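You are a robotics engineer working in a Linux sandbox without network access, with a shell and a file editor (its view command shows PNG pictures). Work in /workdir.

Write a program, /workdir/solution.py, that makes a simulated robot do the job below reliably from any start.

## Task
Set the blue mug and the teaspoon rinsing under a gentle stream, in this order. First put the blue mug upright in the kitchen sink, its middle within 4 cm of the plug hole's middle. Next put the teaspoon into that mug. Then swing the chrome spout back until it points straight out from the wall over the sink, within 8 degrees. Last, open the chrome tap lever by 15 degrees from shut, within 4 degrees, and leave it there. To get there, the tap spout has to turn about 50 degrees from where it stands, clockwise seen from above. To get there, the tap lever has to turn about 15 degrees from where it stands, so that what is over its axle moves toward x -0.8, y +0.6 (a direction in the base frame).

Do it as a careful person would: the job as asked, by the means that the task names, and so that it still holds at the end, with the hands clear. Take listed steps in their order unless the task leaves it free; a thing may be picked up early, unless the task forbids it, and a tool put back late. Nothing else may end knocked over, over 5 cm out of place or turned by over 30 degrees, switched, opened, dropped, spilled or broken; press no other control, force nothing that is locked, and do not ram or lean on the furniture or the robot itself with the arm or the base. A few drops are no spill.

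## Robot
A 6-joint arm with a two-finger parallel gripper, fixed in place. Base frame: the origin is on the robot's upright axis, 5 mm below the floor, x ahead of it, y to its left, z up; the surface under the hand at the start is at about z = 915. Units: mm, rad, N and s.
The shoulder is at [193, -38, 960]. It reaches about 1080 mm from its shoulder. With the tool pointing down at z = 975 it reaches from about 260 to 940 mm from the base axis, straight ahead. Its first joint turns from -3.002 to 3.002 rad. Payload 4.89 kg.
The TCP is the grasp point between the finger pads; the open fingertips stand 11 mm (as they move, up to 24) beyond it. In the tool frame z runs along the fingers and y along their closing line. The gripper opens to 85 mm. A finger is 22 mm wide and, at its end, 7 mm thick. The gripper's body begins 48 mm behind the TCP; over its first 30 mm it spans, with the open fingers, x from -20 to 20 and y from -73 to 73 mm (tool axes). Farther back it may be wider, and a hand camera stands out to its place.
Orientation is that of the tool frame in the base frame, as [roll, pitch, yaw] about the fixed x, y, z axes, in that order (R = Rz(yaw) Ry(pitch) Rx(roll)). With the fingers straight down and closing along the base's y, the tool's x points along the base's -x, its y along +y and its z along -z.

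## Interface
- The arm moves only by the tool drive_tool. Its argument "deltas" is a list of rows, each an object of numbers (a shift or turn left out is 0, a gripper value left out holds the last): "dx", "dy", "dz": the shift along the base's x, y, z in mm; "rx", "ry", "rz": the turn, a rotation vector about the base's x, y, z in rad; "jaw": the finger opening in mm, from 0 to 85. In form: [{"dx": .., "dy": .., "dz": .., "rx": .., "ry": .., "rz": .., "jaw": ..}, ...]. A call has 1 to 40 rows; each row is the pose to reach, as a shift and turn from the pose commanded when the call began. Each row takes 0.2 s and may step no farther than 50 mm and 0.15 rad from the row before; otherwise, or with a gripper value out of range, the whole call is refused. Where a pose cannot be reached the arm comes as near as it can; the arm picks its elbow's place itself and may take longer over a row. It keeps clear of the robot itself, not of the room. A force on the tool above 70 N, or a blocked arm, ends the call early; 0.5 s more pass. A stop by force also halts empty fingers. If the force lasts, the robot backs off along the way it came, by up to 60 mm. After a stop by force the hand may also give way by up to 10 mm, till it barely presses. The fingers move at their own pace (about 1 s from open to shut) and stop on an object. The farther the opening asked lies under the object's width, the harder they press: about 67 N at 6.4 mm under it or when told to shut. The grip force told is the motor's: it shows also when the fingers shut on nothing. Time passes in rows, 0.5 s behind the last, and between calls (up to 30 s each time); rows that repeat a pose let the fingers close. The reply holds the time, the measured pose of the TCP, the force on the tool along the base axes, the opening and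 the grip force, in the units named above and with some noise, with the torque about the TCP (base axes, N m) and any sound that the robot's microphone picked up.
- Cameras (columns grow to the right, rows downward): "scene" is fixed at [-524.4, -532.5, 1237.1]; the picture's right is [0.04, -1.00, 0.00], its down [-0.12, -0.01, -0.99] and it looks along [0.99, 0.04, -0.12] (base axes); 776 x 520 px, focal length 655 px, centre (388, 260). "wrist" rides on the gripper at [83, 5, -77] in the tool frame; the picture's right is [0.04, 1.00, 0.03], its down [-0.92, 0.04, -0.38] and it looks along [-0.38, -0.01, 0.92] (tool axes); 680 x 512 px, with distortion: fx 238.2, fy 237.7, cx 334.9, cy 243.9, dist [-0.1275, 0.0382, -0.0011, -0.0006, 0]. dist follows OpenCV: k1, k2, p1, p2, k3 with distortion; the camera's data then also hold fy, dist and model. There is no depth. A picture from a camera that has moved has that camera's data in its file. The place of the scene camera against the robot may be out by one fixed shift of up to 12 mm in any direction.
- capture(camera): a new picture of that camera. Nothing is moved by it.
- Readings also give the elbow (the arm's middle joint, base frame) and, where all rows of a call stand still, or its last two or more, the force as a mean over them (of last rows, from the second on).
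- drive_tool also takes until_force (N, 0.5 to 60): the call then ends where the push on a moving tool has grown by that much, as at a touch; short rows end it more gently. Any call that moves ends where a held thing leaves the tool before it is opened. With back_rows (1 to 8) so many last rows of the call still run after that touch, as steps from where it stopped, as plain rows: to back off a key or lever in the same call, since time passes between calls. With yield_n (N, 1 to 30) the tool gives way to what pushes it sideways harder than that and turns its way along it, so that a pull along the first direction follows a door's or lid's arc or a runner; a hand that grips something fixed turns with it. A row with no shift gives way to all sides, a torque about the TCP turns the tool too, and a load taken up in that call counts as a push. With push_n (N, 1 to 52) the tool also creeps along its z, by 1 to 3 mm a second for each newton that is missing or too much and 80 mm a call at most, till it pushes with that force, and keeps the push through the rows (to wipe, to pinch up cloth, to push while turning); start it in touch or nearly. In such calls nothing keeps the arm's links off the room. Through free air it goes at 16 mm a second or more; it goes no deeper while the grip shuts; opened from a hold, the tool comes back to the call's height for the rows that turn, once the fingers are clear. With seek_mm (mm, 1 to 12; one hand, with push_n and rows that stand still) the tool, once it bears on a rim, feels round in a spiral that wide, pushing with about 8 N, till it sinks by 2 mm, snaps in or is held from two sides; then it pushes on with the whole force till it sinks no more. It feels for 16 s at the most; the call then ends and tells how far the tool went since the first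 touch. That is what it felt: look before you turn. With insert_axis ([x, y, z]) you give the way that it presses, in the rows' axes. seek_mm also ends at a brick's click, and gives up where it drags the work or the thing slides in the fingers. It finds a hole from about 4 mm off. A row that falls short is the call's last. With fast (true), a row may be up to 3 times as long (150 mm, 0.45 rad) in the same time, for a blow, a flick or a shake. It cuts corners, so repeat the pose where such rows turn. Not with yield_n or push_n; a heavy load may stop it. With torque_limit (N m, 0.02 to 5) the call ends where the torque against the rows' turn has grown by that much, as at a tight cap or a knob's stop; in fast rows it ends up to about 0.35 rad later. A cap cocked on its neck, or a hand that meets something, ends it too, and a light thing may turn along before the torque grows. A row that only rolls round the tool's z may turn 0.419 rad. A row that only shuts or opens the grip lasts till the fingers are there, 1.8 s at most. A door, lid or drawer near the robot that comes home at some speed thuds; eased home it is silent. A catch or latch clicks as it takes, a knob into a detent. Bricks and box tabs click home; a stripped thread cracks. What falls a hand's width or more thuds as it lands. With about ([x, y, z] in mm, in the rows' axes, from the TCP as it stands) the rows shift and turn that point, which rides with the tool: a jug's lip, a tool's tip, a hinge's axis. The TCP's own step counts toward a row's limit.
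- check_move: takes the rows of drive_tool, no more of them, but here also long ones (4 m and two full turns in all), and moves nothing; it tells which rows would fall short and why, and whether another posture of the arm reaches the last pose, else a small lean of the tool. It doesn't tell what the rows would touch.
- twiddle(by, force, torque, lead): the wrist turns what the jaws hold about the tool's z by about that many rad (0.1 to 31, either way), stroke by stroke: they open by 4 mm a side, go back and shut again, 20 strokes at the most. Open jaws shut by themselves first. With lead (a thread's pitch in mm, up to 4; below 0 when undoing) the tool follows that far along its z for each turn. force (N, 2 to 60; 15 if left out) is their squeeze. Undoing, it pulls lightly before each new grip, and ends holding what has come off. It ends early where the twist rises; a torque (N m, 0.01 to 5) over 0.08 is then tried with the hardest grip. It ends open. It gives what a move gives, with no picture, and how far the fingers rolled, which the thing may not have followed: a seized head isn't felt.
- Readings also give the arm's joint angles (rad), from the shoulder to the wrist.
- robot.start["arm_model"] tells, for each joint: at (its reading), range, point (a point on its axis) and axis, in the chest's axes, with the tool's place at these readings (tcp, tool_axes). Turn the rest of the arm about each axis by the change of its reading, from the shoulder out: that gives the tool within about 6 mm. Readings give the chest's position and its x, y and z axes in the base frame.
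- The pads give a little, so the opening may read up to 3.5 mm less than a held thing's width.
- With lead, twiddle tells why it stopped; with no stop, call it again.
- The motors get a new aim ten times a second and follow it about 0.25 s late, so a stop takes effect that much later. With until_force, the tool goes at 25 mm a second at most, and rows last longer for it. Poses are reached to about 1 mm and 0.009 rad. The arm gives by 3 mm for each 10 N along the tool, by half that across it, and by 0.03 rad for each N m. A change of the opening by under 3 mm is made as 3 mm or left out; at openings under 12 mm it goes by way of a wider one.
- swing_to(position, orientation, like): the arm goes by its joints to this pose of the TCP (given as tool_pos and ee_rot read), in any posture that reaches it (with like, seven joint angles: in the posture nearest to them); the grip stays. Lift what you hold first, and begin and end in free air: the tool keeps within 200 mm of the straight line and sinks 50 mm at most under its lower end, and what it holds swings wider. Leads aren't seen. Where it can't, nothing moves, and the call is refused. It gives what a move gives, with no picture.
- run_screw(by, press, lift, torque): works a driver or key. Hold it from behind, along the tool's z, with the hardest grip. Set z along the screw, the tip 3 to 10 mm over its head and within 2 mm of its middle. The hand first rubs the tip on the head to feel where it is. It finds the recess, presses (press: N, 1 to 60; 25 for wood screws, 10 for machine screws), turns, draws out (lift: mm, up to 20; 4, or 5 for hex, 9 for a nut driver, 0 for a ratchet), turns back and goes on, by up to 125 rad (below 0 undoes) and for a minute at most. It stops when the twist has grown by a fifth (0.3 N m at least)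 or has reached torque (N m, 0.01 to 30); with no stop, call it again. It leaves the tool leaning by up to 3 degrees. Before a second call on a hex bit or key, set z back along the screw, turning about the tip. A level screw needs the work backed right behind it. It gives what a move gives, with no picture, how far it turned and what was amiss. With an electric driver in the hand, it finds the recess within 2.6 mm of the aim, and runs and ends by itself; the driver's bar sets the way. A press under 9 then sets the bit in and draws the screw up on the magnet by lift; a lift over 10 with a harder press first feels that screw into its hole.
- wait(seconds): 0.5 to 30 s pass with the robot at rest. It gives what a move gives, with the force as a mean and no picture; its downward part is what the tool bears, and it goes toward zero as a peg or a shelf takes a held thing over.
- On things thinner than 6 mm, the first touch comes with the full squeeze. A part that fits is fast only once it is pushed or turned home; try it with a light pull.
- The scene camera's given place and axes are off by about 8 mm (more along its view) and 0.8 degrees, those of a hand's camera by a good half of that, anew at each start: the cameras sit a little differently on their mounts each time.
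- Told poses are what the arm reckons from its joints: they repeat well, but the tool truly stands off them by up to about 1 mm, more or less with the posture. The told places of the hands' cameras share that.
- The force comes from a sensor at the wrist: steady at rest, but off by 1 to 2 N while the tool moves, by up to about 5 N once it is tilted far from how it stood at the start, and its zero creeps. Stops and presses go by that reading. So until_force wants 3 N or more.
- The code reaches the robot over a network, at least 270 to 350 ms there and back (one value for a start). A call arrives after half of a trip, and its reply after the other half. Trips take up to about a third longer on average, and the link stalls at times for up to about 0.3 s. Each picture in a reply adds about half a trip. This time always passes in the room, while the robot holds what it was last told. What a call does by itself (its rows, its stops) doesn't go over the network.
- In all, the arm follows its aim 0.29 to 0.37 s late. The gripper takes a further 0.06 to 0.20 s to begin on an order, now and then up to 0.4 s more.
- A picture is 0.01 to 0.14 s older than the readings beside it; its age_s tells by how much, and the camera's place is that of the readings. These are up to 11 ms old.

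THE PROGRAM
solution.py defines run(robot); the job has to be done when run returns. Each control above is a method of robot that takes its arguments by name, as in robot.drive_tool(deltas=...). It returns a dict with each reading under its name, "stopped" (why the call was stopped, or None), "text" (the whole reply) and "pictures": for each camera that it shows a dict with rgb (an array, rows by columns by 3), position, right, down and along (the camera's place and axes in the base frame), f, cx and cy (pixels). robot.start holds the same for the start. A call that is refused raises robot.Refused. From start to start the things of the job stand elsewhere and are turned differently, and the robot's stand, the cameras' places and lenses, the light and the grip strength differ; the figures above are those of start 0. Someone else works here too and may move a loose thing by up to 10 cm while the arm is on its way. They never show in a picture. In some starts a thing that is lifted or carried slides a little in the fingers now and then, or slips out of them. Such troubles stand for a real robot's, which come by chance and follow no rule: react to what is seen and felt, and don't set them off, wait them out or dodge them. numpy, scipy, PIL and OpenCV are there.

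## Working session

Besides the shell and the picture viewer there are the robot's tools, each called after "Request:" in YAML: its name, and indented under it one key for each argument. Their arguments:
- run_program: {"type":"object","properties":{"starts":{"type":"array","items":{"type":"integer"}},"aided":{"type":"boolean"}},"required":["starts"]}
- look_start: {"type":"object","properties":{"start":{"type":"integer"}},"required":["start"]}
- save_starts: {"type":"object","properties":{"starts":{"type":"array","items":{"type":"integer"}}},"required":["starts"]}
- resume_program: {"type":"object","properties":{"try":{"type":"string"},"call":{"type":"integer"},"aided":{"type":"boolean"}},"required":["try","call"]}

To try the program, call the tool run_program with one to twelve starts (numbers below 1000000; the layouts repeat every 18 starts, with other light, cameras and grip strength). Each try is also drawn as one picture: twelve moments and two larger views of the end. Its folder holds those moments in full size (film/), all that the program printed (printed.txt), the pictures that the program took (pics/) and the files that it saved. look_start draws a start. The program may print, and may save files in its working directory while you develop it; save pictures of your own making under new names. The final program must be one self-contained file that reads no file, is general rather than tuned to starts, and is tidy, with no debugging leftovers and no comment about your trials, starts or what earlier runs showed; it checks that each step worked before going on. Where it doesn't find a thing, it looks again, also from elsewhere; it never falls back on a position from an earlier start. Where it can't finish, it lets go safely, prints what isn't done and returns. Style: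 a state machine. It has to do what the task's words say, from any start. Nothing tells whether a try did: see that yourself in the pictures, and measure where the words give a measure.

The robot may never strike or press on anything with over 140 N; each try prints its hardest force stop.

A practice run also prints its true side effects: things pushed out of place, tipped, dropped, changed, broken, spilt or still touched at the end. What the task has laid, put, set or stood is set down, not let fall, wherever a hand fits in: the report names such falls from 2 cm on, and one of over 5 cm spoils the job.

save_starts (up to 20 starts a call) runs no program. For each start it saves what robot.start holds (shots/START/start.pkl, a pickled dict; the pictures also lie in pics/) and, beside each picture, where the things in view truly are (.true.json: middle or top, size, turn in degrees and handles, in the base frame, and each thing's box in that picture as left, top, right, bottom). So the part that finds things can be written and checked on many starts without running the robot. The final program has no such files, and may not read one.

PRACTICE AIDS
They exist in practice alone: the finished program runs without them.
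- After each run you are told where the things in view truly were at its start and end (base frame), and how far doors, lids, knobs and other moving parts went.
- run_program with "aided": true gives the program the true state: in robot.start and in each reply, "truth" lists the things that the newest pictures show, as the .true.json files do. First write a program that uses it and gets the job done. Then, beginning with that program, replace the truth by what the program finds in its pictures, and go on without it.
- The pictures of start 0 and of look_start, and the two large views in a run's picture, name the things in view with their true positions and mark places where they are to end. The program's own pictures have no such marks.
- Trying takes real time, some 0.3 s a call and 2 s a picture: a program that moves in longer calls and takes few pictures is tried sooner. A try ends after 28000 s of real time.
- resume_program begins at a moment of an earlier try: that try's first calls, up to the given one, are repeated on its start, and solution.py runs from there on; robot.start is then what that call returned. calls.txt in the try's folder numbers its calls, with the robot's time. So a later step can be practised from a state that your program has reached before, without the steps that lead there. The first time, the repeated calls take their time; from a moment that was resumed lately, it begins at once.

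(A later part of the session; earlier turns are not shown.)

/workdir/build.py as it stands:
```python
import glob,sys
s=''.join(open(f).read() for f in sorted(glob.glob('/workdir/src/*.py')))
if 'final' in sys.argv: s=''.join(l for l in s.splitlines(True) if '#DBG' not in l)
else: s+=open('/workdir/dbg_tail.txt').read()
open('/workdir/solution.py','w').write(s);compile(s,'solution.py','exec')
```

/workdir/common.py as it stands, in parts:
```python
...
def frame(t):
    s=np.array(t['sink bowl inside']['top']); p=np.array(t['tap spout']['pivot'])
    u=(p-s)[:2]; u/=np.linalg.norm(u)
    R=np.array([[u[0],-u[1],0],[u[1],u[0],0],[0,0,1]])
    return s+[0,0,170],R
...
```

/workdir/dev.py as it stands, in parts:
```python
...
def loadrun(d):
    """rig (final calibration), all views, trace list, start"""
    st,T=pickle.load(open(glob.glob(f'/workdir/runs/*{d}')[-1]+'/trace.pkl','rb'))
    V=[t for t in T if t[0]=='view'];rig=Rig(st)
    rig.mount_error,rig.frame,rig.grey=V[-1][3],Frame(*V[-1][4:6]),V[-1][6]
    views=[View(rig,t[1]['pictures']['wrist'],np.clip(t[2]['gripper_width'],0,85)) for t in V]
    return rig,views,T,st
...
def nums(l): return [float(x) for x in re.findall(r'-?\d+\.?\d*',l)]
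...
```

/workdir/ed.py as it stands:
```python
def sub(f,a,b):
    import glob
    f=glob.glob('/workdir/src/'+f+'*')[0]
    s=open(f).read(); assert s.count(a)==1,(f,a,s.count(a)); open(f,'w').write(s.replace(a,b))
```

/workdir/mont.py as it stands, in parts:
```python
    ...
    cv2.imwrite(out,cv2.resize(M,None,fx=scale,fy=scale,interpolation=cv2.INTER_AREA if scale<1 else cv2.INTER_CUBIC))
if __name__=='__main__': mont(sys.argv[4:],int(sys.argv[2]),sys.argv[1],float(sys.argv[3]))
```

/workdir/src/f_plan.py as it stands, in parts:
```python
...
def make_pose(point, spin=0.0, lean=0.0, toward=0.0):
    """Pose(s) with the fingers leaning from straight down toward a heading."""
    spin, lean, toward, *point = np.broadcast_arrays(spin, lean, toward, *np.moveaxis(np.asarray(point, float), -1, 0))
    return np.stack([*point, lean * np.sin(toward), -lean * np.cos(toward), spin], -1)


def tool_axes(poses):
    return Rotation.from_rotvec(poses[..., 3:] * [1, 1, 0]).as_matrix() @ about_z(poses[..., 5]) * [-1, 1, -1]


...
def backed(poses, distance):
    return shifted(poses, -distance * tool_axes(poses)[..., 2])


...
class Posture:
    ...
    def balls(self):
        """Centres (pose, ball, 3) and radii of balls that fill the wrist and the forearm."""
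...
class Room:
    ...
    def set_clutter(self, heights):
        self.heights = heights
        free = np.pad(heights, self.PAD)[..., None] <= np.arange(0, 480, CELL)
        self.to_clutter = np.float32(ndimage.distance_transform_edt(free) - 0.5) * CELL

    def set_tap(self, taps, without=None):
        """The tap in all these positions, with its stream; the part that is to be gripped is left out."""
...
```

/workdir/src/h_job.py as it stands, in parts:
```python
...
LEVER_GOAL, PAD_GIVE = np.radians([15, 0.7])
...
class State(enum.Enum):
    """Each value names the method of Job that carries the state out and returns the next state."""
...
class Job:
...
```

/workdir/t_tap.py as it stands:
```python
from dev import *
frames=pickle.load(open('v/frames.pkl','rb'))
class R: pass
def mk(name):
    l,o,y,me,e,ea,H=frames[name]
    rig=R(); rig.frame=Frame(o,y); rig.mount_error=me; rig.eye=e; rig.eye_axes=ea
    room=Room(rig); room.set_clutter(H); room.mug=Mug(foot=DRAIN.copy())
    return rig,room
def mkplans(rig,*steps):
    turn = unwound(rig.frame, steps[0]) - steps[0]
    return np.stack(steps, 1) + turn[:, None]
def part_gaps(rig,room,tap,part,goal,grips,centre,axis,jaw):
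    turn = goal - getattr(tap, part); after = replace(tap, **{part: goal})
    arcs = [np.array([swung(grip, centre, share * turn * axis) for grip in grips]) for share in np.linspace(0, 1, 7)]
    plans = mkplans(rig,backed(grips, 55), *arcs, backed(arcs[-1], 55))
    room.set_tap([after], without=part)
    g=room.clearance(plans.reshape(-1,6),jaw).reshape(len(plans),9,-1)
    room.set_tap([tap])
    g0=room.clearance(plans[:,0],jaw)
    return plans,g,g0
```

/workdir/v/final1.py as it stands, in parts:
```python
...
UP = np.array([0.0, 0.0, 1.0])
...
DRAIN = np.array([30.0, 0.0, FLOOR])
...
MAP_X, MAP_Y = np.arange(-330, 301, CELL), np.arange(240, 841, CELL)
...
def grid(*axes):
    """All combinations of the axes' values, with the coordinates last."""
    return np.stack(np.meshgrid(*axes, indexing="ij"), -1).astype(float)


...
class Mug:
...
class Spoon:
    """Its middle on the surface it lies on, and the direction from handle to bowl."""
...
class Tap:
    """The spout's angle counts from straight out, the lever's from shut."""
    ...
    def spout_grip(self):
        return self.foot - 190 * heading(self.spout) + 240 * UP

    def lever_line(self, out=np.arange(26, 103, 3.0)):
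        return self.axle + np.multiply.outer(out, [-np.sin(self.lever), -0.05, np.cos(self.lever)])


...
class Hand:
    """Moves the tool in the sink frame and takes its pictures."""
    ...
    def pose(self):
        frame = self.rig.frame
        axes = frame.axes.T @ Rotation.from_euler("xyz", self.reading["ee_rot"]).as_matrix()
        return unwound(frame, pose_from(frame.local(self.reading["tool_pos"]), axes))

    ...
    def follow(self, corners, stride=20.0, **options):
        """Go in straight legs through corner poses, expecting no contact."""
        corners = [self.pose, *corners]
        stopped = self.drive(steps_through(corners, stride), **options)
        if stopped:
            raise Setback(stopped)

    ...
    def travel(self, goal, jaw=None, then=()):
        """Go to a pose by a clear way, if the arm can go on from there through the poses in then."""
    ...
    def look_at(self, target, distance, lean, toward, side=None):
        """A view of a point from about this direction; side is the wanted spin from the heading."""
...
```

```bash
cd /workdir && python3 - <<'E'
exec(open('t_tap.py').read())
def table(part,tapkw,L,Tw,mkgrips,goal,centre,axis,jaw):
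  G=[];seen=set()
  for name,f in sorted(frames.items(),key=lambda x:x[1][0]):
    if f[0] in seen: continue
    seen.add(f[0])
    rig,room=mk(name)
    tap=Tap(**tapkw)
    leans, towards, flips = grid(np.radians(L), tap.spout + np.radians(Tw),[0, np.pi]).reshape(-1, 3).T
    grips = mkgrips(tap,leans,towards,flips)
    plans,g,g0=part_gaps(rig,room,tap,part,goal,grips,np.array(getattr(tap,centre)),axis,jaw)
    G.append(np.minimum(g.min((1,2)),g0.min(1)).reshape(len(L),len(Tw),2))
  G=np.array(G)
  print(part,tapkw,L,Tw,'best per layout',G.max((1,2,3)).round())
  for fl in (0,1):
    print('flip',fl,'min over layouts');print(G.min(0)[...,fl].round());print('max');print(G.max(0)[...,fl].round())
table('spout',dict(spout=np.radians(51)),[45,50,55,60,65],np.arange(-75,1,5),lambda tap,l,t,f:make_pose(tap.spout_grip(), t+f,l,t),0,'foot',UP,60.)
table('lever',dict(),[30,40,50,60],np.arange(-15,46,7.5),lambda tap,l,t,f:backed(make_pose(tap.lever_line(82.), t+f,l,t),6),np.radians(15.7),'axle',np.array([0,-1.,0]),30.)
E
grep -h -A1 "STATE TURN_LEVER" runs/01[0-4]*/notes.txt runs/009*/notes.txt | grep choose
```

```text
spout {'spout': np.float64(0.8901179185171081)} [45, 50, 55, 60, 65] [-75 -70 -65 -60 -55 -50 -45 -40 -35 -30 -25 -20 -15 -10  -5   0] best per layout [30. 30. 30. 30. 30. 30. 30. 30. 30. 30. 30. 30. 30. 30. 30. 30. 30. 30.]
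flip 0 min over layouts
[[  22.   22.   22.   22.   23.   22.   16.   11.    8.    7.    9.   14.   13. -999. -999. -999.]
 [  24.   24.   24.   24.   23.   13.    4.   -4.   -9.  -11.  -10.   -4.    1. -999. -999. -999.]
 [  26.   26.   26.   26.   20.    9.   -3.  -14.  -23.  -29.  -30.  -23.  -17.  -14. -999. -999.]
 [  28.   28.   28.   28.   18.    6.   -7.  -18.  -30.  -41.  -49.  -44.  -32.  -33. -999. -999.]
 [  29.   30.   30.   28.   15.    2.  -11.  -23.  -35.  -47.  -56.  -66.  -49.  -49. -999. -999.]]
max
[[ 22.  22.  22.  22.  23.  23.  23.  23.  23.  23.  24.  24.  24.  18.   7.  -9.]
 [ 24.  24.  24.  24.  24.  25.  25.  19.  14.  10.  10.  13.  19.  14.   5.  -5.]
 [ 26.  26.  26.  26.  26.  26.  20.  10.   2.  -4.  -6.  -3.   5.   8.   2.  -6.]
 [ 28.  28.  28.  28.  28.  28.  17.   6.  -5. -15. -20. -19. -11.  -4. -11. -16.]
 [ 29.  30.  30.  30.  30.  24.  13.   2.  -8. -19. -30. -35. -26. -19. -25. -32.]]
flip 1 min over layouts
[[-999. -999. -999. -999. -999. -999. -999. -999. -999. -999. -999. -999.   19. -999. -999. -999.]
 [-999. -999. -999. -999. -999. -999. -999. -999. -999. -999. -999. -999.    1. -999. -999. -999.]
 [-999. -999. -999. -999. -999. -999. -999. -999. -999. -999. -999. -999.  -17.  -14. -999. -999.]
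 [-999. -999. -999. -999. -999. -999. -999. -999. -999. -999. -999. -999. -999.  -33. -999. -999.]
 [-999. -999. -999. -999. -999. -999. -999. -999. -999. -999. -999. -999. -999.  -49. -999. -999.]]
max
[[-999. -999. -999. -999. -999. -999. -999. -999. -999. -999. -999.   24.   24.   24.   20.   12.]
 [-999. -999. -999. -999. -999. -999. -999. -999. -999. -999. -999.   13.   19.   23.   15.    6.]
 [-999. -999. -999. -999. -999. -999. -999. -999. -999. -999. -999.   -3.    5.   10.    4.   -0.]
 [-999. -999. -999. -999. -999. -999. -999. -999. -999. -999. -999.  -19.  -11.   -4.  -11.  -16.]
 [-999. -999. -999. -999. -999. -999. -999. -999. -999. -999. -999. -999.  -26.  -19.  -25.  -32.]]
lever {} [30, 40, 50, 60] [-15.   -7.5   0.    7.5  15.   22.5  30.   37.5  45. ] best per layout [20. 19. 17. 17. 20. 17. 17. 17. 18. 19. 17. 17. 17. 17. 17. 17. 18. 19.]
flip 0 min over layouts
[[ -52.  -47.  -34.  -23.  -16.   -7. -999. -999. -999.]
 [ -54.  -36.  -24.  -10.    3.   11.   -2.  -17. -999.]
 [ -44.  -29.   -8.    8.   17.    1.  -19.  -40. -999.]
 [ -46.  -20.    2.   11.    4.  -18.  -36.  -52.  -74.]]
max
[[-51. -41. -28. -16.  -8.   2.  11.  13.  11.]
 [-51. -32. -19.  -4.  11.  15.  15.   3. -13.]
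 [-43. -26.  -5.  14.  17.  17.  -1. -22. -36.]
 [-46. -20.   2.  11.  20.   6. -10. -33. -59.]]
flip 1 min over layouts
[[-999.  -47.  -34.  -23.  -16.   -7. -999. -999. -999.]
 [-999.  -36.  -24.  -10.    3.   11.   -2.  -17. -999.]
 [-999.  -29.   -8.    8.   17.    1.  -19.  -40. -999.]
 [-999. -999.    2.   11.    4.  -18.  -36.  -52.  -74.]]
max
[[ -51.  -41.  -28.  -16.   -8.    2.   11.   13.   10.]
 [ -54.  -32.  -19.   -4.   11.   15.   15.    3.  -13.]
 [-999.  -26.   -5.   14.   17.   17.   -1.  -22.  -36.]
 [-999. -999.    2.   11.   20.    6.  -10.  -33.  -59.]]
choose 26 42 21.776 21.776 [162.37 -81.85 158.75   0.36  -1.05   0.44]
choose 28 42 23.643 23.643 [162.52 -82.1  158.75   0.36  -1.05   0.44]
choose 22 42 21.445 21.445 [161.91 -82.02 158.61   0.36  -1.05   0.44]
choose 28 42 22.753 22.753 [162.58 -81.87 159.39   0.36  -1.04   0.44]
choose 24 42 22.177 22.177 [162.11 -81.8  158.42   0.36  -1.06   0.44]
choose 24 42 23.202 23.181 [162.22 -81.93 158.87   0.36  -1.05   0.44]
choose 22 42 22.324 22.324 [160.64 -81.16 157.96   0.36  -1.06   0.44]
choose 28 42 22.474 22.474 [160.5  -81.22 157.59   0.37  -1.07   0.44]
choose 28 42 22.441 22.441 [160.44 -81.47 157.65   0.37  -1.07   0.44]
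choose 26 42 21.281 21.269 [160.41 -80.49 158.13   0.36  -1.06   0.44]
choose 18 42 22.575 20.547 [160.47 -82.34 157.44   0.37  -1.07   0.45]
choose 26 42 23.202 23.199 [161.79 -82.01 158.67   0.36  -1.05   0.44]
choose 24 42 22.468 22.468 [162.08 -81.37 159.22   0.36  -1.04   0.44]
choose 24 42 21.348 21.34 [163.04 -81.15 159.65   0.36  -1.03   0.44]
choose 28 42 25.096 23.999 [167.45 -81.78 167.79   0.34  -0.87   0.41]
choose 28 42 24.988 23.88 [167.62 -81.61 167.92   0.34  -0.87   0.4 ]
choose 28 42 24.972 23.812 [167.3  -81.33 168.04   0.34  -0.87   0.4 ]
choose 24 42 22.665 22.632 [161.32 -81.19 158.3    0.36  -1.06   0.44]
choose 24 42 22.822 22.822 [161.78 -82.6  158.61   0.36  -1.05   0.44]
choose 28 42 22.228 22.228 [161.55 -80.63 158.77   0.36  -1.05   0.44]
choose 22 42 21.291 20.987 [162.32 -82.14 158.72   0.36  -1.05   0.44]
choose 24 42 22.297 22.297 [161.96 -81.28 158.25   0.36  -1.06   0.44]
choose 24 42 22.494 22.494 [162.23 -81.71 158.7    0.36  -1.05   0.44]
choose 28 42 25.58 24.403 [168.51 -81.85 168.93   0.34  -0.85   0.4 ]
choose 30 42 25.428 24.218 [168.61 -81.52 169.13   0.34  -0.85   0.4 ]
choose 24 42 25.27 24.097 [168.08 -81.6  168.67   0.34  -0.85   0.4 ]
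choose 22 42 22.24 22.213 [161.78 -81.77 158.24   0.36  -1.06   0.44]
choose 28 42 25.208 24.771 [168.41 -82.06 168.99   0.34  -0.85   0.4 ]
choose 28 42 24.775 24.338 [168.54 -81.52 169.12   0.34  -0.85   0.4 ]
choose 28 42 24.707 24.266 [168.21 -81.5  168.93   0.34  -0.85   0.4 ]
choose 26 42 22.62 22.62 [161.39 -81.09 158.14   0.37  -1.06   0.44]
choose 30 42 25.485 24.438 [167.85 -81.02 168.32   0.34  -0.86   0.4 ]
choose 32 42 25.385 24.308 [168.13 -80.75 168.59   0.34  -0.86   0.4 ]
choose 32 42 25.616 24.521 [168.14 -80.86 168.73   0.34  -0.85   0.4 ]
choose 28 42 21.818 21.818 [162.3  -81.08 158.33   0.36  -1.06   0.44]
```

```bash
cd /workdir && python3 - <<'E'
from ed import sub
sub('h','''        leans, towards, flips = grid(np.radians([55, 65, 75]), tap.spout + np.radians(np.arange(-45, 46, 15)),
                                     [0, np.pi]).reshape(-1, 3).T''','''        leans, towards, flips = grid(np.radians(np.arange(45, 66, 5)), tap.spout + np.radians(np.arange(-75, 16, 5)),
                                     [0, np.pi]).reshape(-1, 3).T''')
sub('h','''        leans, towards, flips = grid(np.radians([40, 50, 60]), np.radians(np.arange(0, 46, 7.5)),
                                     [0, np.pi]).reshape(-1, 3).T''','''        leans, towards, flips = grid(np.radians(np.arange(40, 61, 5)), np.radians(np.arange(0, 37, 3)),
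                                     [0, np.pi]).reshape(-1, 3).T''')
E
cat > t_dry.py <<'E'
exec(open('t_tap.py').read())
import sys
def trace_move(*a): pass
def trace_view(*a): pass
LOG=[]
def note(*a): LOG.append(a)
class Fake:
    class Refused(Exception): pass
    def __init__(s,rig,pose):
        s.p=rig.frame.origin+rig.frame.axes@pose[:3]; s.R=rig.frame.axes@tool_axes(pose); s.w=85.; s.hold=22.; s.rows=0
        s.start=s.read()
    def read(s): return dict(tool_pos=s.p,ee_rot=Rotation.from_matrix(s.R).as_euler('xyz'),gripper_width=s.w,finger_force=30,stopped=None,force=[0,0,0],text='')
    def check_move(s,deltas): return dict(text='')
    def drive_tool(s,deltas,**k):
        d=deltas[-1]; s.p=s.p+[d['dx'],d['dy'],d['dz']]; s.R=Rotation.from_rotvec([d['rx'],d['ry'],d['rz']]).as_matrix()@s.R; s.w=max(d['jaw'],s.hold); s.rows+=len(deltas)
        r=s.read()
        return r
def feel(self,corners,stride,force,within):
    self.follow([corners[-2] if within==17 else corners[-1]+ (corners[-2]-corners[-1])*0.5])
Hand.feel=feel
Hand.look=lambda s:None
fit_spout=lambda v,t:replace(t,score=1)
fit_lever=lambda v,t:replace(t,score=1)
def mkjob(name,pose):
    rig,room=mk(name); j=Job.__new__(Job); j.robot=Fake(rig,pose); j.rig=rig; j.room=room; j.hand=Hand(j.robot,rig,room)
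    j.visits=collections.Counter(); j.tap=Tap(spout=np.radians(51.5)); room.set_tap([j.tap]); j.mug=room.mug; j.regrips=0
    return j
def tapwork(name):
    j=mkjob(name,make_pose([-60,40,200])); out=[]
    def step(f):
        LOG.clear(); n=j.robot.rows; t=time.time()
        try: f()
        except Setback as e: out.append(f'FAIL {e}'); return
        c=[l for l in LOG if l[0]=='choose']
        out.append(f"{min(l[1] for l in c)}/{min(l[4] for l in c):.0f}/{j.robot.rows-n}r/{time.time()-t:.0f}s"+(str(c[0][5][3:]) if len(c)==1 else ''))
    step(lambda:[j.hand.look_at(DRAIN+70*UP,240,l,t) for l,t in((.5,.4),(.5,-1.2),(.1,0))])
    step(j.measure_spout); step(j.swing_spout); j.tap=replace(j.tap,spout=0.); step(j.measure_spout)
    step(j.check_lever); step(j.turn_lever); j.tap=replace(j.tap,lever=LEVER_GOAL); step(j.check_lever)
    out.append(j.hand.travel(make_pose([-170, 40, 260])))
    return frames[name][0],out
if __name__=='__main__':
    import multiprocessing as mp
    names=list({f[0]:n for n,f in frames.items()}.values())
    with mp.Pool(4) as p:
        for r in sorted(p.map(tapwork,names)): print(*r)
E
nproc; time OMP_NUM_THREADS=1 python3 t_dry.py
```

```text
2
choose 948 1260 160.73399353027344 83.2912492119433 [ 27.37 -46.69  74.18   0.19  -0.46  -0.12]
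choose 946 1260 177.69388720805728 88.70168072170853 [ 31.49 -40.53  72.17   0.19  -0.46  -0.12]
choose 946 1260 178.8265319147812 86.37773838835001 [ 34.88 -45.98  70.88   0.19  -0.46  -0.12]
choose 946 1260 179.73799625010508 86.17164363165136 [ 30.39 -41.83  69.79   0.19  -0.46  -0.12]
choose 946 1260 178.7597347389104 72.96233784300097 [ 24.1  -48.77  72.45   0.19  -0.46  -0.12]
choose 936 1260 181.66740613271122 78.29917707461937 [ 26.51 -40.25  74.64   0.19  -0.46  -0.12]
choose 957 1260 174.42774572725588 91.48322531595102 [ 29.75 -40.82  72.94   0.19  -0.46  -0.12]
choose 932 1260 176.59669315907357 73.14683404273015 [ 30.58 -48.    73.25   0.19  -0.46  -0.12]
choose 961 1260 180.2023257376519 93.19921428201386 [ 26.66 -41.87  71.73   0.19  -0.46  -0.12]multiprocessing.pool.RemoteTraceback: 
"""
Traceback (most recent call last):
  File "/workdir/t_dry.py", line 36, in tapwork
    step(lambda:[j.hand.look_at(DRAIN+70*UP,240,l,t) for l,t in((.5,.4),(.5,-1.2),(.1,0))])
    ~~~~^^^^^^^^^^^^^^^^^^^^^^^^^^^^^^^^^^^^^^^^^^^^^^^^^^^^^^^^^^^^^^^^^^^^^^^^^^^^^^^^^^^
  File "/workdir/t_dry.py", line 32, in step
    try: f()
         ~^^
  File "/workdir/t_dry.py", line 36, in <lambda>
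    step(lambda:[j.hand.look_at(DRAIN+70*UP,240,l,t) for l,t in((.5,.4),(.5,-1.2),(.1,0))])
                 ~~~~~~~~~~~~~~^^^^^^^^^^^^^^^^^^^^^
  File "/workdir/src/g_hand.py", line 150, in look_at
    self.approach(plans, self.choose(plans, OPEN, dislike, enough=30.0), [OPEN], "a place to look from")
    ~~~~~~~~~~~~~^^^^^^^^^^^^^^^^^^^^^^^^^^^^^^^^^^^^^^^^^^^^^^^^^^^^^^^^^^^^^^^^^^^^^^^^^^^^^^^^^^^^^^^
  File "/workdir/src/g_hand.py", line 123, in approach
    if any(self.travel(plans[k, 0], jaw, plans[k, 1:]) for jaw in jaws):
       ~~~^^^^^^^^^^^^^^^^^^^^^^^^^^^^^^^^^^^^^^^^^^^^^^^^^^^^^^^^^^^^^
  File "/workdir/src/g_hand.py", line 123, in <genexpr>
    if any(self.travel(plans[k, 0], jaw, plans[k, 1:]) for jaw in jaws):
           ~~~~~~~~~~~^^^^^^^^^^^^^^^^^^^^^^^^^^^^^^^^
  File "/workdir/src/g_hand.py", line 106, in travel
    self.follow(corners[1:], 40.0 if self.load is None else 25.0)
    ~~~~~~~~~~~^^^^^^^^^^^^^^^^^^^^^^^^^^^^^^^^^^^^^^^^^^^^^^^^^^
  File "/workdir/src/g_hand.py", line 55, in follow
    stopped = self.drive(steps_through(corners, stride), **options)
  File "/workdir/src/g_hand.py", line 45, in drive
    DEBUG and trace_move(self, part, options)  #DBG
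              ^^^^^^^^^^
NameError: name 'trace_move' is not defined
"""

The above exception was the direct cause of the following exception:

Traceback (most recent call last):
  File "/workdir/t_dry.py", line 45, in <module>
    for r in sorted(p.map(tapwork,names)): print(*r)
                    ~~~~~^^^^^^^^^^^^^^^
NameError: name 'trace_move' is not defined

real	0m1.989s
user	0m2.422s
sys	0m0.421s
```

```bash
cd /workdir && sed -i 's/^from dev import \*$/exec(open("dev.py").read())/' t_tap.py && time OMP_NUM_THREADS=1 python3 t_dry.py
```

```text
0 ['966/79/19r/0s', '439/79/81r/0s', '66/29/115r/0s[-0.27 -0.74 -3.49]', '439/79/113r/1s', '515/35/32r/1s', '80/22/68r/1s[ 0.34 -1.08 -2.73]', '505/31/55r/1s', True]
1 ['953/72/19r/0s', '424/116/34r/0s', '61/25/114r/1s[-0.27 -0.74 -0.35]', '424/83/41r/0s', '496/40/39r/1s', '74/22/70r/0s[ 0.31 -1.    0.41]', '487/39/79r/1s', True]
2 ['932/70/19r/0s', '437/112/34r/0s', '48/27/133r/0s[-0.98 -0.57 -1.05]', '437/79/42r/0s', '501/33/30r/1s', '60/20/82r/1s[ 0.25 -1.11  0.3 ]', '487/33/43r/1s', True]
3 ['946/73/19r/0s', '443/112/34r/0s', '42/26/133r/0s[-0.98 -0.57 -1.05]', '443/77/42r/0s', '500/30/24r/1s', '60/20/82r/1s[ 0.25 -1.11  0.3 ]', '483/34/33r/1s', True]
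4 ['940/68/19r/0s', '440/83/81r/0s', '63/29/114r/0s[-0.27 -0.74 -3.49]', '440/83/113r/1s', '511/36/45r/1s', '80/22/71r/3s[ 0.34 -1.08  0.42]', '496/41/79r/1s', True]
5 ['950/73/19r/0s', '425/117/34r/0s', '57/24/114r/1s[-0.27 -0.74 -0.35]', '425/83/41r/1s', '503/41/26r/1s', '72/22/78r/1s[ 0.31 -1.    0.41]', '491/35/79r/1s', True]
6 ['946/73/19r/0s', '420/119/34r/0s', '46/35/133r/0s[-0.98 -0.57 -1.05]', '420/87/42r/0s', '484/38/26r/1s', '68/21/78r/1s[ 0.3  -1.1   0.36]', '470/32/35r/1s', True]
7 ['957/74/19r/0s', '415/119/34r/0s', '55/25/131r/0s[-0.93 -0.65 -0.96]', '415/86/40r/0s', '496/30/26r/1s', '70/22/77r/1s[ 0.31 -1.    0.41]', '486/30/79r/1s', True]
8 ['946/69/19r/0s', '411/113/34r/0s', '54/26/115r/0s[-0.2  -0.76 -0.26]', '411/83/40r/1s', '498/35/26r/1s', '72/22/78r/1s[ 0.31 -1.    0.41]', '483/35/80r/1s', True]
9 ['946/69/19r/0s', '415/119/34r/0s', '59/25/114r/1s[-0.27 -0.74 -0.35]', '415/88/41r/1s', '489/33/50r/1s', '76/21/73r/1s[ 0.34 -1.08  0.42]', '480/32/82r/1s', True]
10 ['948/73/19r/0s', '414/42/34r/0s', '46/26/114r/0s[-0.2  -0.76 -0.26]', '414/39/40r/1s', '479/31/26r/1s', '70/21/74r/2s[ 0.3  -1.1   0.36]', '468/31/37r/1s', True]
11 ['936/77/19r/0s', '447/121/34r/0s', '46/26/132r/0s[-0.98 -0.57 -1.05]', '447/86/42r/0s', '510/31/24r/1s', '60/20/82r/1s[ 0.25 -1.11  0.3 ]', '498/30/35r/1s', True]
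12 ['923/67/19r/0s', '439/114/34r/0s', '44/26/133r/0s[-0.98 -0.57 -1.05]', '439/84/42r/0s', '495/31/30r/1s', '60/20/83r/1s[ 0.25 -1.11  0.3 ]', '482/31/43r/1s', True]
13 ['953/70/19r/0s', '412/114/34r/0s', '52/26/130r/1s[-0.93 -0.65 -0.96]', '412/82/40r/0s', '499/38/32r/0s', '72/22/70r/1s[ 0.31 -1.    0.41]', '483/35/79r/1s', True]
14 ['946/75/19r/0s', '421/118/34r/0s', '48/34/132r/0s[-0.98 -0.57 -1.05]', '421/86/42r/0s', '487/38/26r/1s', '68/21/78r/0s[ 0.3  -1.1   0.36]', '472/38/38r/1s', True]
15 ['933/71/19r/0s', '460/113/34r/0s', '54/33/132r/1s[-0.98 -0.57 -1.05]', '460/80/42r/0s', '504/41/26r/1s', '68/20/77r/1s[ 0.3  -1.1   0.36]', '491/34/79r/1s', True]
16 ['961/77/19r/0s', '431/119/34r/0s', '60/25/115r/0s[-0.27 -0.74 -0.35]', '431/85/41r/0s', '502/29/24r/0s', '74/22/80r/0s[ 0.31 -1.    0.41]', '490/36/79r/0s', True]
17 ['958/76/19r/0s', '414/121/34r/0s', '57/25/114r/0s[-0.27 -0.74 -0.35]', '414/88/41r/0s', '489/31/26r/0s', '74/21/78r/0s[ 0.34 -1.08  0.42]', '477/30/80r/0s', True]
real	0m24.099s
user	0m40.071s
sys	0m0.899s
```

```bash
cd /workdir && python3 - <<'E'
from ed import sub
sub('h','8 * np.abs(towards - tap.spout + 0.4)','8 * np.abs(towards - tap.spout + 0.9)')
E
sed -n 1,60p src/e_things.py; grep -n "^class Spoon" -A22 src/e_things.py; grep -h -m1 "^Mug(" runs/009*/notes.txt | head -3;  grep -h -m1 "^Spoon(" runs/009*/notes.txt | head -3
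```

```text
@dataclass
class Mug:
    foot: np.ndarray
    radius: float = 39.0
    height: float = 95.0
    handle: float = 0.0
    score: float = 0.0

    def balls(self):
        """Balls (x, y, z, radius) that fill the mug and its handle."""
        spots = np.r_[(self.radius - 16) * heading(np.radians(np.arange(0, 360, 45))),
                      [(self.radius + 21) * heading(self.handle)]]
        centres = (self.foot + spots[:, None] + np.outer(np.linspace(16, self.height - 15, 4), UP)).reshape(-1, 3)
        return np.c_[centres, np.full(len(centres), 19.0)]


def blueness(view, points):
    """0 to 1 at each point, and whether it is in sight."""
    rgb, seen = view.colour(points)
    red, green, blue = np.moveaxis(np.log(rgb / view.rig.grey + 6), -1, 0)
    return np.clip(np.minimum((blue - red - 0.12) / 0.5, (blue - green - 0.04) / 0.22), 0, 1), seen


def mug_score(views, feet, radius, height, margin):
    """How well an upright mug at each foot point explains where blue begins and ends in the views."""
    total = np.zeros((4, len(feet)))
    count = np.zeros_like(total)
    near = np.linspace(-1.2, 1.2, 13)
    levels = np.linspace(0.12, 0.9, 7) * height
    for view in views:
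        to_eye = view.camera()[0] - feet
        bearing, away = np.arctan2(to_eye[:, 1:2], to_eye[:, :1]), np.hypot(to_eye[:, :1], to_eye[:, 1:2])
        flank = np.arccos(np.minimum(radius / away, 1)) + 0 * levels
        wall_shows = np.clip((away - radius) / to_eye[:, 2:] * 8 - 0.6, 0, 1)
        borders = [(near, (radius - 1 + margin, height), (radius - 1 - margin, height)),
                   (near, (radius - margin, 5), (radius + margin, 5)),
                   (flank, (radius - margin, levels), (radius + margin, levels)),
                   (-flank, (radius - margin, levels), (radius + margin, levels))]
        for k, (angles, *sides) in enumerate(borders):
            (inside, seen), (outside, also) = (
                blueness(view, feet[:, None] + r * heading(bearing + angles) + np.multiply.outer(z, UP))
                for r, z in sides)
            weight = seen * also * wall_shows
            total[k] += (weight * (inside - outside)).mean(1)
            count[k] += weight.mean(1)
    return np.array([0.4, 0.2, 0.2, 0.2]) @ (total / np.maximum(count, 0.4 * len(views)))


def fit_mug(views, mug, reach, free_size=False):
    """The mug as the views show it within reach of where it is expected."""
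    feet = level_grid(-reach, reach + 1, -reach, reach + 1, 3.0).reshape(-1, 3) + mug.foot
    foot = feet[mug_score(views, feet, mug.radius, mug.height, 4.0).argmax()]

    def changed(by):
        size = np.array([mug.radius, mug.height]) * (1 + 0.1 * np.tanh(by[2:] / 6) if free_size else 1)
        return replace(mug, foot=foot + np.r_[by[:2], 0], radius=size[0], height=size[1])

    def misfit(by, margin=2.0):
82:class Spoon:
83-    """Its middle on the surface it lies on, and the direction from handle to bowl."""
84-    middle: np.ndarray
85-    yaw: float
86-    score: float = 0.0
87-
88-    def balls(self):
89-        along = np.arange(-66, 61, 14.0)
90-        return np.c_[self.middle + np.outer(along, heading(self.yaw)) + 7 * UP, np.where(along > 25, 15.0, 8.0)]
91-
92-    def tip(self):
93-        return self.middle + 68 * heading(self.yaw) + 8 * UP
94-
95-
96-def handle_half_width(along):
97-    return np.interp(along, [-70, -55, 15, 25], [4.5, 5.5, 2.5, 3.0])
98-
99-
100-def spoon_outside(along, across):
101-    """About how far points (spoon axes) lie outside the outline of the handle and of the bowl."""
102-    handle = np.maximum(np.abs(across) - handle_half_width(along), np.abs(along + 23) - 47)
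103-    bowl = (np.hypot((along - 47) / 23, across / 14.5) - 1) * 17
104-    return handle, bowl
Mug(foot=[-61.91 508.73   0.  ] radius=39.03 height=95.83 handle=4.75 score=0.69)
Mug(foot=[-130.9   405.69    0.  ] radius=38.62 height=95.22 handle=0.35 score=0.7)
Mug(foot=[-97.48 496.92   0.  ] radius=38.47 height=93.9 handle=4.68 score=0.69)
Spoon(middle=[-213.79  355.57    0.  ] yaw=4.86 score=0.35)
Spoon(middle=[-79.57 313.13   0.  ] yaw=6.19 score=0.37)
Spoon(middle=[-224.76  415.43    0.  ] yaw=2.34 score=0.4)
```

```bash
cd /workdir && cat > t_dry2.py <<'E'
src=open('t_dry.py').read().split("if __name__")[0]; exec(src)
fit_mug=lambda v,m,r,**k:replace(m,score=1)
fit_spoon=lambda v,s:replace(s,score=1)
Job.amiss_over_mug=lambda s:None
def work(arg):
    name,seed=arg; rng=np.random.default_rng(seed)
    L=open(f'runs/{name}/notes.txt').read().splitlines()
    m=nums([l for l in L if l.startswith('Mug(')][0]); s=nums([l for l in L if l.startswith('Spoon(')][0])
    j=mkjob(name,make_pose([-190,350,340])); j.robot.hold=5.; out=[]
    H=pickle.load(open(f'v/firstmap_{name}.pkl','rb'))
    mug=Mug(np.array(m[:3]),handle=rng.uniform(0,6.3))
    cells=grid(MAP_X, MAP_Y, [0])[:, :, 0]
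    near = np.linalg.norm(cells[:, :, None, :2] - Mug(np.array(m[:3]),handle=m[5]).balls()[:, :2], axis=-1).min(-1) < 45
    j.room.set_clutter(H * ~(near & (H < mug.height + 22))); j.mug=j.room.mug=mug
    def step(f):
        LOG.clear(); n=j.robot.rows; t=time.time()
        try: r=f()
        except Setback as e: out.append(f'FAIL {e}'); return False
        c=[l for l in LOG if l[0]=='choose']
        if r is State.DRAG_SPOON: out.append('DRAG'); return False
        out.append(f"{min(l[1] for l in c)}/{min(l[4] for l in c):.0f}/{j.robot.rows-n}r/{time.time()-t:.0f}s"); return True
    step(j.pick_mug) and step(j.place_mug)
    j.hand.load=None; j.mug=j.room.mug=Mug(DRAIN.copy(),handle=rng.uniform(0,6.3))
    j.spoon=Spoon(np.array(s[:3]),rng.uniform(0,6.28))
    out.append(f'{j.spoon.middle[:2].round()} {np.degrees(j.spoon.yaw):.0f}')
    step(lambda:j.hand.look_at(j.spoon.middle,200,.3,.6)) and step(j.pick_spoon) and step(j.place_spoon)
    return frames[name][0],out
import multiprocessing as mp, os
names=[n for n in frames if any(l.startswith('Spoon(') for l in open(f'runs/{n}/notes.txt'))] if 0 else []
for n in frames:
    if os.path.exists(f'runs/{n}/notes.txt') and any(l.startswith('Spoon(middle=[') for l in open(f'runs/{n}/notes.txt')):
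        names.append(n)
        if not os.path.exists(f'v/firstmap_{n}.pkl'):
            T=loadrun(n)[2]; pickle.dump([t for t in T if t[0]=='map'][0][1],open(f'v/firstmap_{n}.pkl','wb'))
with mp.Pool(2) as p:
    for r in sorted(p.map(work,[(n,k*100+i) for i,n in enumerate(names) for k in range(2)])): print(*r)
E
time OMP_NUM_THREADS=1 python3 t_dry2.py
```

```text
0 ['107/62/30r/0s', '23/74/48r/0s', '[-135.  368.] 52', '1132/114/14r/0s', '32/39/41r/0s', '54/28/51r/0s']
0 ['108/41/32r/0s', '23/76/46r/0s', '[-135.  367.] 297', '1062/81/12r/0s', '14/3/30r/0s', '64/29/52r/0s']
0 ['108/62/33r/0s', '23/116/47r/0s', '[-135.  368.] 282', '1132/42/15r/0s', '5/23/28r/0s', '11/12/52r/0s']
0 ['111/62/32r/0s', '23/97/46r/0s', '[-135.  367.] 255', '1062/80/13r/0s', '36/39/37r/0s', '54/32/50r/0s']
1 ['105/35/30r/0s', '23/71/52r/0s', '[-214.  356.] 181', '1053/88/13r/0s', '10/26/33r/0s', '36/25/65r/0s']
1 ['107/37/30r/0s', '22/76/52r/0s', '[-214.  356.] 279', '1053/88/13r/0s', '36/39/49r/0s', '53/32/55r/0s']
2 ['109/62/27r/0s', '22/60/38r/0s', '[-80. 313.] 115', '1211/93/14r/0s', '40/39/38r/0s', '53/33/51r/0s']
2 ['110/59/28r/0s', '23/94/38r/0s', '[-80. 313.] 42', '1211/93/12r/0s', '34/39/46r/0s', '53/25/50r/0s']
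3 ['107/62/29r/0s', '22/63/36r/0s', '[ 30. 343.] 32', '1203/100/14r/0s', '36/25/21r/0s', '50/31/50r/0s']
3 ['107/62/33r/0s', '23/117/36r/0s', '[ 31. 339.] 351', '1202/96/13r/0s', '16/25/33r/0s', '50/33/56r/0s']
3 ['108/62/27r/0s', '23/98/36r/0s', '[ 31. 339.] 78', '1202/100/12r/0s', '40/39/42r/0s', '51/32/50r/0s']
3 ['109/62/27r/0s', '23/101/36r/0s', '[ 30. 343.] 136', '1203/100/12r/0s', '26/39/37r/0s', '51/31/55r/0s']
4 ['101/38/30r/0s', '23/76/42r/0s', '[ 92. 383.] 35', '869/46/11r/0s', '6/11/37r/0s', '56/38/46r/0s']
4 ['101/39/30r/0s', '23/78/42r/0s', '[ 90. 384.] 79', '839/47/12r/0s', '14/16/30r/0s', '64/46/46r/0s']
4 ['101/40/29r/0s', '23/60/41r/0s', '[ 94. 384.] 323', '872/50/20r/0s', 'DRAG']
4 ['108/34/29r/0s', '23/101/42r/0s', '[ 92. 383.] 185', '869/46/18r/0s', 'DRAG']
4 ['97/62/33r/0s', '23/111/44r/0s', '[ 94. 384.] 187', '872/49/11r/0s', 'DRAG']
4 ['99/39/30r/0s', '23/79/42r/0s', '[ 90. 384.] 46', '839/47/13r/0s', '14/19/34r/0s', '64/38/45r/0s']
5 ['60/40/28r/0s', '23/77/43r/0s', '[-225.  416.] 99', '1069/114/16r/0s', '34/39/37r/0s', '53/33/51r/0s']
5 ['69/62/28r/0s', '23/83/42r/0s', '[-225.  415.] 270', '1071/101/15r/0s', '17/34/43r/0s', '35/26/56r/0s']
5 ['73/42/28r/0s', '23/80/43r/0s', '[-224.  417.] 110', '1074/113/16r/0s', '36/39/36r/0s', '53/28/50r/0s']
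5 ['82/45/28r/0s', '22/82/43r/0s', '[-224.  417.] 33', '1074/113/16r/0s', '16/43/26r/0s', '35/25/51r/0s']
5 ['85/62/33r/0s', '23/115/44r/0s', '[-225.  416.] 295', '1069/75/17r/0s', '18/26/33r/0s', '45/26/56r/0s']
5 ['86/34/29r/0s', '23/96/43r/0s', '[-225.  415.] 217', '1071/101/15r/0s', '28/34/27r/0s', '53/32/51r/0s']
6 ['106/62/32r/0s', '23/119/45r/0s', '[-30. 374.] 256', '1200/82/14r/0s', '14/28/27r/0s', '33/25/75r/0s']
6 ['107/62/33r/0s', '23/115/45r/0s', '[-30. 374.] 298', '1200/82/14r/0s', '36/39/33r/0s', '51/32/57r/0s']
7 ['101/37/31r/0s', '23/98/45r/0s', '[-105.  339.] 349', '1192/108/12r/0s', '14/30/24r/0s', '45/30/56r/0s']
7 ['101/44/31r/0s', '22/97/47r/0s', '[-104.  340.] 104', '1194/101/13r/0s', '40/39/40r/0s', '53/33/49r/0s']
7 ['102/38/30r/0s', '23/66/47r/0s', '[-105.  339.] 207', '1192/108/13r/0s', '12/31/27r/0s', '26/21/71r/0s']
7 ['97/40/30r/0s', '23/74/47r/0s', '[-104.  340.] 15', '1194/103/13r/0s', '29/39/47r/0s', '53/27/53r/0s']
8 ['100/43/30r/0s', '23/80/44r/0s', '[-199.  401.] 133', '1129/110/16r/0s', '36/39/34r/0s', '53/30/55r/0s']
8 ['100/62/35r/0s', '23/108/47r/0s', '[-199.  401.] 44', '1129/95/17r/0s', '24/25/30r/0s', '52/31/49r/0s']
8 ['102/62/29r/0s', '23/89/46r/0s', '[-198.  401.] 216', '1134/83/14r/0s', '32/39/41r/0s', '53/31/50r/0s']
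8 ['97/61/31r/0s', '23/104/46r/0s', '[-199.  402.] 242', '1130/110/16r/0s', '36/39/28r/0s', '53/32/50r/0s']
8 ['98/42/31r/0s', '23/76/45r/0s', '[-199.  402.] 192', '1130/95/13r/0s', '14/39/33r/0s', '53/32/49r/0s']
8 ['98/57/29r/0s', '23/85/45r/0s', '[-198.  401.] 182', '1134/96/14r/0s', '16/39/32r/0s', '53/32/52r/0s']
9 ['105/62/29r/0s', '23/92/46r/0s', '[-268.  370.] 287', '943/86/14r/0s', '34/39/50r/0s', '52/28/56r/0s']
9 ['111/62/29r/0s', '23/78/45r/0s', '[-268.  370.] 68', '943/113/16r/0s', '36/39/41r/0s', '52/32/49r/0s']
10 ['108/62/29r/0s', '23/84/43r/0s', '[ -0. 332.] 296', '1072/47/12r/0s', '30/29/46r/0s', '51/31/56r/0s']
10 ['109/62/29r/0s', '23/74/43r/0s', '[ -0. 332.] 293', '1072/33/14r/0s', '32/33/38r/0s', '51/32/55r/0s']
10 ['64/35/36r/0s', '23/55/43r/0s', '[-19. 431.] 78', '793/28/19r/0s', '8/14/44r/0s', '65/40/50r/0s']
10 ['73/36/33r/0s', '23/78/42r/0s', '[-19. 431.] 140', '793/28/17r/0s', '6/11/31r/0s', '9/12/61r/0s']
11 ['105/62/32r/0s', '23/104/47r/0s', '[-195.  314.] 52', '1132/87/12r/0s', '34/39/34r/0s', '52/27/51r/0s']
11 ['107/62/28r/0s', '22/84/43r/0s', '[-193.  315.] 136', '1134/101/13r/0s', '39/39/29r/0s', '53/33/55r/0s']
11 ['107/62/28r/0s', '23/86/43r/0s', '[-193.  315.] 268', '1134/101/12r/0s', '36/39/44r/0s', '53/27/52r/0s']
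11 ['109/34/29r/0s', '23/109/42r/0s', '[-195.  314.] 292', '1132/121/13r/0s', '36/39/38r/0s', '52/28/55r/0s']
12 ['101/35/29r/0s', '23/80/43r/0s', '[-249.  417.] 44', '1136/97/14r/0s', '20/41/38r/0s', '45/26/50r/0s']
12 ['105/44/29r/0s', '23/61/42r/0s', '[-242.  411.] 65', '1133/122/17r/0s', '34/39/45r/0s', '52/32/50r/0s']
12 ['97/62/31r/0s', '23/100/42r/0s', '[-242.  411.] 288', '1133/86/14r/0s', '34/39/50r/0s', '52/29/55r/0s']
12 ['98/35/33r/0s', '22/57/43r/0s', '[-249.  417.] 24', '1136/112/18r/0s', '20/41/28r/0s', '45/26/55r/0s']
12 ['98/62/32r/0s', '23/107/44r/0s', '[-249.  417.] 108', '1136/84/14r/0s', '34/39/28r/0s', '53/32/50r/0s']
12 ['98/62/35r/0s', '23/112/44r/0s', '[-249.  417.] 24', '1136/72/16r/0s', '20/41/33r/0s', '45/25/52r/0s']
13 ['106/36/30r/0s', '23/88/60r/0s', '[-212.  339.] 253', '1059/37/13r/0s', '14/20/33r/0s', '10/8/46r/0s']
13 ['110/41/30r/0s', '23/84/60r/0s', '[-212.  339.] 156', '1059/37/13r/0s', '16/21/27r/0s', '10/11/63r/0s']
14 ['110/36/28r/0s', '23/77/40r/0s', '[-45. 326.] 196', '1202/96/10r/0s', '19/35/30r/0s', '33/25/65r/0s']
14 ['110/39/28r/0s', '23/76/40r/0s', '[-45. 326.] 124', '1202/96/10r/0s', '40/39/29r/0s', '52/33/53r/0s']
15 ['107/62/28r/0s', '23/83/39r/0s', '[-111.  310.] 344', '1172/101/12r/0s', '32/39/51r/0s', '52/32/62r/0s']
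15 ['108/45/32r/0s', '23/60/40r/0s', '[-111.  310.] 34', '1172/89/11r/0s', '28/39/35r/0s', '52/28/50r/0s']
16 ['49/38/30r/0s', '23/106/42r/0s', '[-183.  320.] 156', '1087/121/13r/0s', '31/39/36r/0s', '53/28/56r/0s']
16 ['62/48/29r/0s', '23/82/42r/0s', '[-184.  320.] 44', '1087/99/13r/0s', '28/39/39r/0s', '53/31/49r/0s']
16 ['68/35/30r/0s', '23/103/42r/0s', '[-183.  320.] 201', '1087/121/13r/0s', '34/39/30r/0s', '53/32/48r/0s']
16 ['68/35/30r/0s', '23/104/42r/0s', '[-184.  320.] 90', '1087/121/13r/0s', '36/39/43r/0s', '53/29/49r/0s']
16 ['69/34/30r/0s', '23/104/42r/0s', '[-183.  320.] 276', '1087/121/13r/0s', '36/39/36r/0s', '53/32/53r/0s']
16 ['69/42/30r/0s', '22/107/42r/0s', '[-183.  320.] 217', '1087/121/13r/0s', '33/39/28r/0s', '53/32/50r/0s']
17 ['60/38/29r/0s', '23/70/37r/0s', '[-188.  395.] 101', '1144/110/15r/0s', '36/39/37r/0s', '53/33/51r/0s']
17 ['78/47/32r/0s', '23/119/38r/0s', '[-188.  395.] 100', '1144/72/16r/0s', '36/39/46r/0s', '53/33/51r/0s']
real	0m56.678s
user	1m3.895s
sys	0m10.719s
```

```bash
cd /workdir && OMP_NUM_THREADS=1 python3 t_dry.py | cut -c1-170 | head -18; python3 build.py final && grep -nE "DEBUG|DBG|note\(|open\(|pickle" solution.py; awk 'length>120' solution.py; wc -l solution.py; cp solution.py v/final2.py; python3 -c "import solution"
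```

```text
0 ['966/79/19r/0s', '439/79/81r/0s', '66/34/150r/0s[-0.93 -0.65 -0.96]', '439/79/87r/0s', '515/35/32r/1s', '80/22/68r/1s[ 0.34 -1.08 -2.73]', '505/31/55r/1s', True]
1 ['953/72/19r/0s', '424/116/34r/0s', '61/28/130r/0s[-0.93 -0.65 -0.96]', '424/83/40r/0s', '496/40/39r/1s', '74/22/70r/0s[ 0.31 -1.    0.41]', '487/39/79r/1s', True]
2 ['932/70/19r/0s', '437/112/34r/0s', '48/27/133r/0s[-0.98 -0.57 -1.05]', '437/79/42r/0s', '501/33/30r/1s', '60/20/82r/1s[ 0.25 -1.11  0.3 ]', '487/33/43r/1s', True]
3 ['946/73/19r/0s', '443/112/34r/0s', '42/26/133r/0s[-0.98 -0.57 -1.05]', '443/77/42r/0s', '500/30/24r/1s', '60/20/82r/1s[ 0.25 -1.11  0.3 ]', '483/34/33r/1s', True]
4 ['940/68/19r/0s', '440/83/81r/0s', '63/34/150r/0s[-0.93 -0.65 -0.96]', '440/83/87r/0s', '511/36/45r/1s', '80/22/71r/3s[ 0.34 -1.08  0.42]', '496/41/79r/1s', True]
5 ['950/73/19r/0s', '425/117/34r/0s', '57/26/130r/0s[-0.93 -0.65 -0.96]', '425/83/40r/0s', '503/41/26r/1s', '72/22/78r/1s[ 0.31 -1.    0.41]', '491/35/79r/1s', True]
6 ['946/73/19r/0s', '420/119/34r/0s', '46/35/133r/0s[-0.98 -0.57 -1.05]', '420/87/42r/0s', '484/38/26r/1s', '68/21/78r/1s[ 0.3  -1.1   0.36]', '470/32/35r/1s', True]
7 ['957/74/19r/0s', '415/119/34r/0s', '55/25/131r/0s[-0.93 -0.65 -0.96]', '415/86/40r/0s', '496/30/26r/1s', '70/22/77r/1s[ 0.31 -1.    0.41]', '486/30/79r/1s', True]
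8 ['946/69/19r/0s', '411/113/34r/0s', '54/26/131r/0s[-0.93 -0.65 -0.96]', '411/83/40r/0s', '498/35/26r/1s', '72/22/78r/1s[ 0.31 -1.    0.41]', '483/35/80r/1s', True]
9 ['946/69/19r/0s', '415/119/34r/0s', '59/28/130r/0s[-0.93 -0.65 -0.96]', '415/88/40r/0s', '489/33/50r/1s', '76/21/73r/1s[ 0.34 -1.08  0.42]', '480/32/82r/1s', True]
10 ['948/73/19r/0s', '414/42/34r/0s', '46/24/125r/0s[-0.86 -0.6  -0.96]', '414/39/42r/1s', '479/31/26r/1s', '70/21/74r/3s[ 0.3  -1.1   0.36]', '468/31/37r/1s', True]
11 ['936/77/19r/0s', '447/121/34r/0s', '46/26/132r/0s[-0.98 -0.57 -1.05]', '447/86/42r/0s', '510/31/24r/1s', '60/20/82r/1s[ 0.25 -1.11  0.3 ]', '498/30/35r/1s', True]
12 ['923/67/19r/0s', '439/114/34r/0s', '44/26/133r/0s[-0.98 -0.57 -1.05]', '439/84/42r/0s', '495/31/30r/1s', '60/20/83r/1s[ 0.25 -1.11  0.3 ]', '482/31/43r/1s', True]
13 ['953/70/19r/0s', '412/114/34r/0s', '52/26/130r/0s[-0.93 -0.65 -0.96]', '412/82/40r/0s', '499/38/32r/0s', '72/22/70r/0s[ 0.31 -1.    0.41]', '483/35/79r/1s', True]
14 ['946/75/19r/0s', '421/118/34r/0s', '48/34/132r/0s[-0.98 -0.57 -1.05]', '421/86/42r/0s', '487/38/26r/1s', '68/21/78r/1s[ 0.3  -1.1   0.36]', '472/38/38r/1s', True]
15 ['933/71/19r/0s', '460/113/34r/0s', '54/33/132r/0s[-0.98 -0.57 -1.05]', '460/80/42r/0s', '504/41/26r/1s', '68/20/77r/1s[ 0.3  -1.1   0.36]', '491/34/79r/1s', True]
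16 ['961/77/19r/0s', '431/119/34r/0s', '60/28/131r/0s[-0.93 -0.65 -0.96]', '431/85/40r/0s', '502/29/24r/0s', '74/22/80r/0s[ 0.31 -1.    0.41]', '490/36/79r/0s', True]
17 ['958/76/19r/0s', '414/121/34r/0s', '57/28/131r/0s[-0.93 -0.65 -0.96]', '414/88/40r/0s', '489/31/26r/0s', '74/21/78r/0s[ 0.34 -1.08  0.42]', '477/30/80r/0s', True]
1504 solution.py
```

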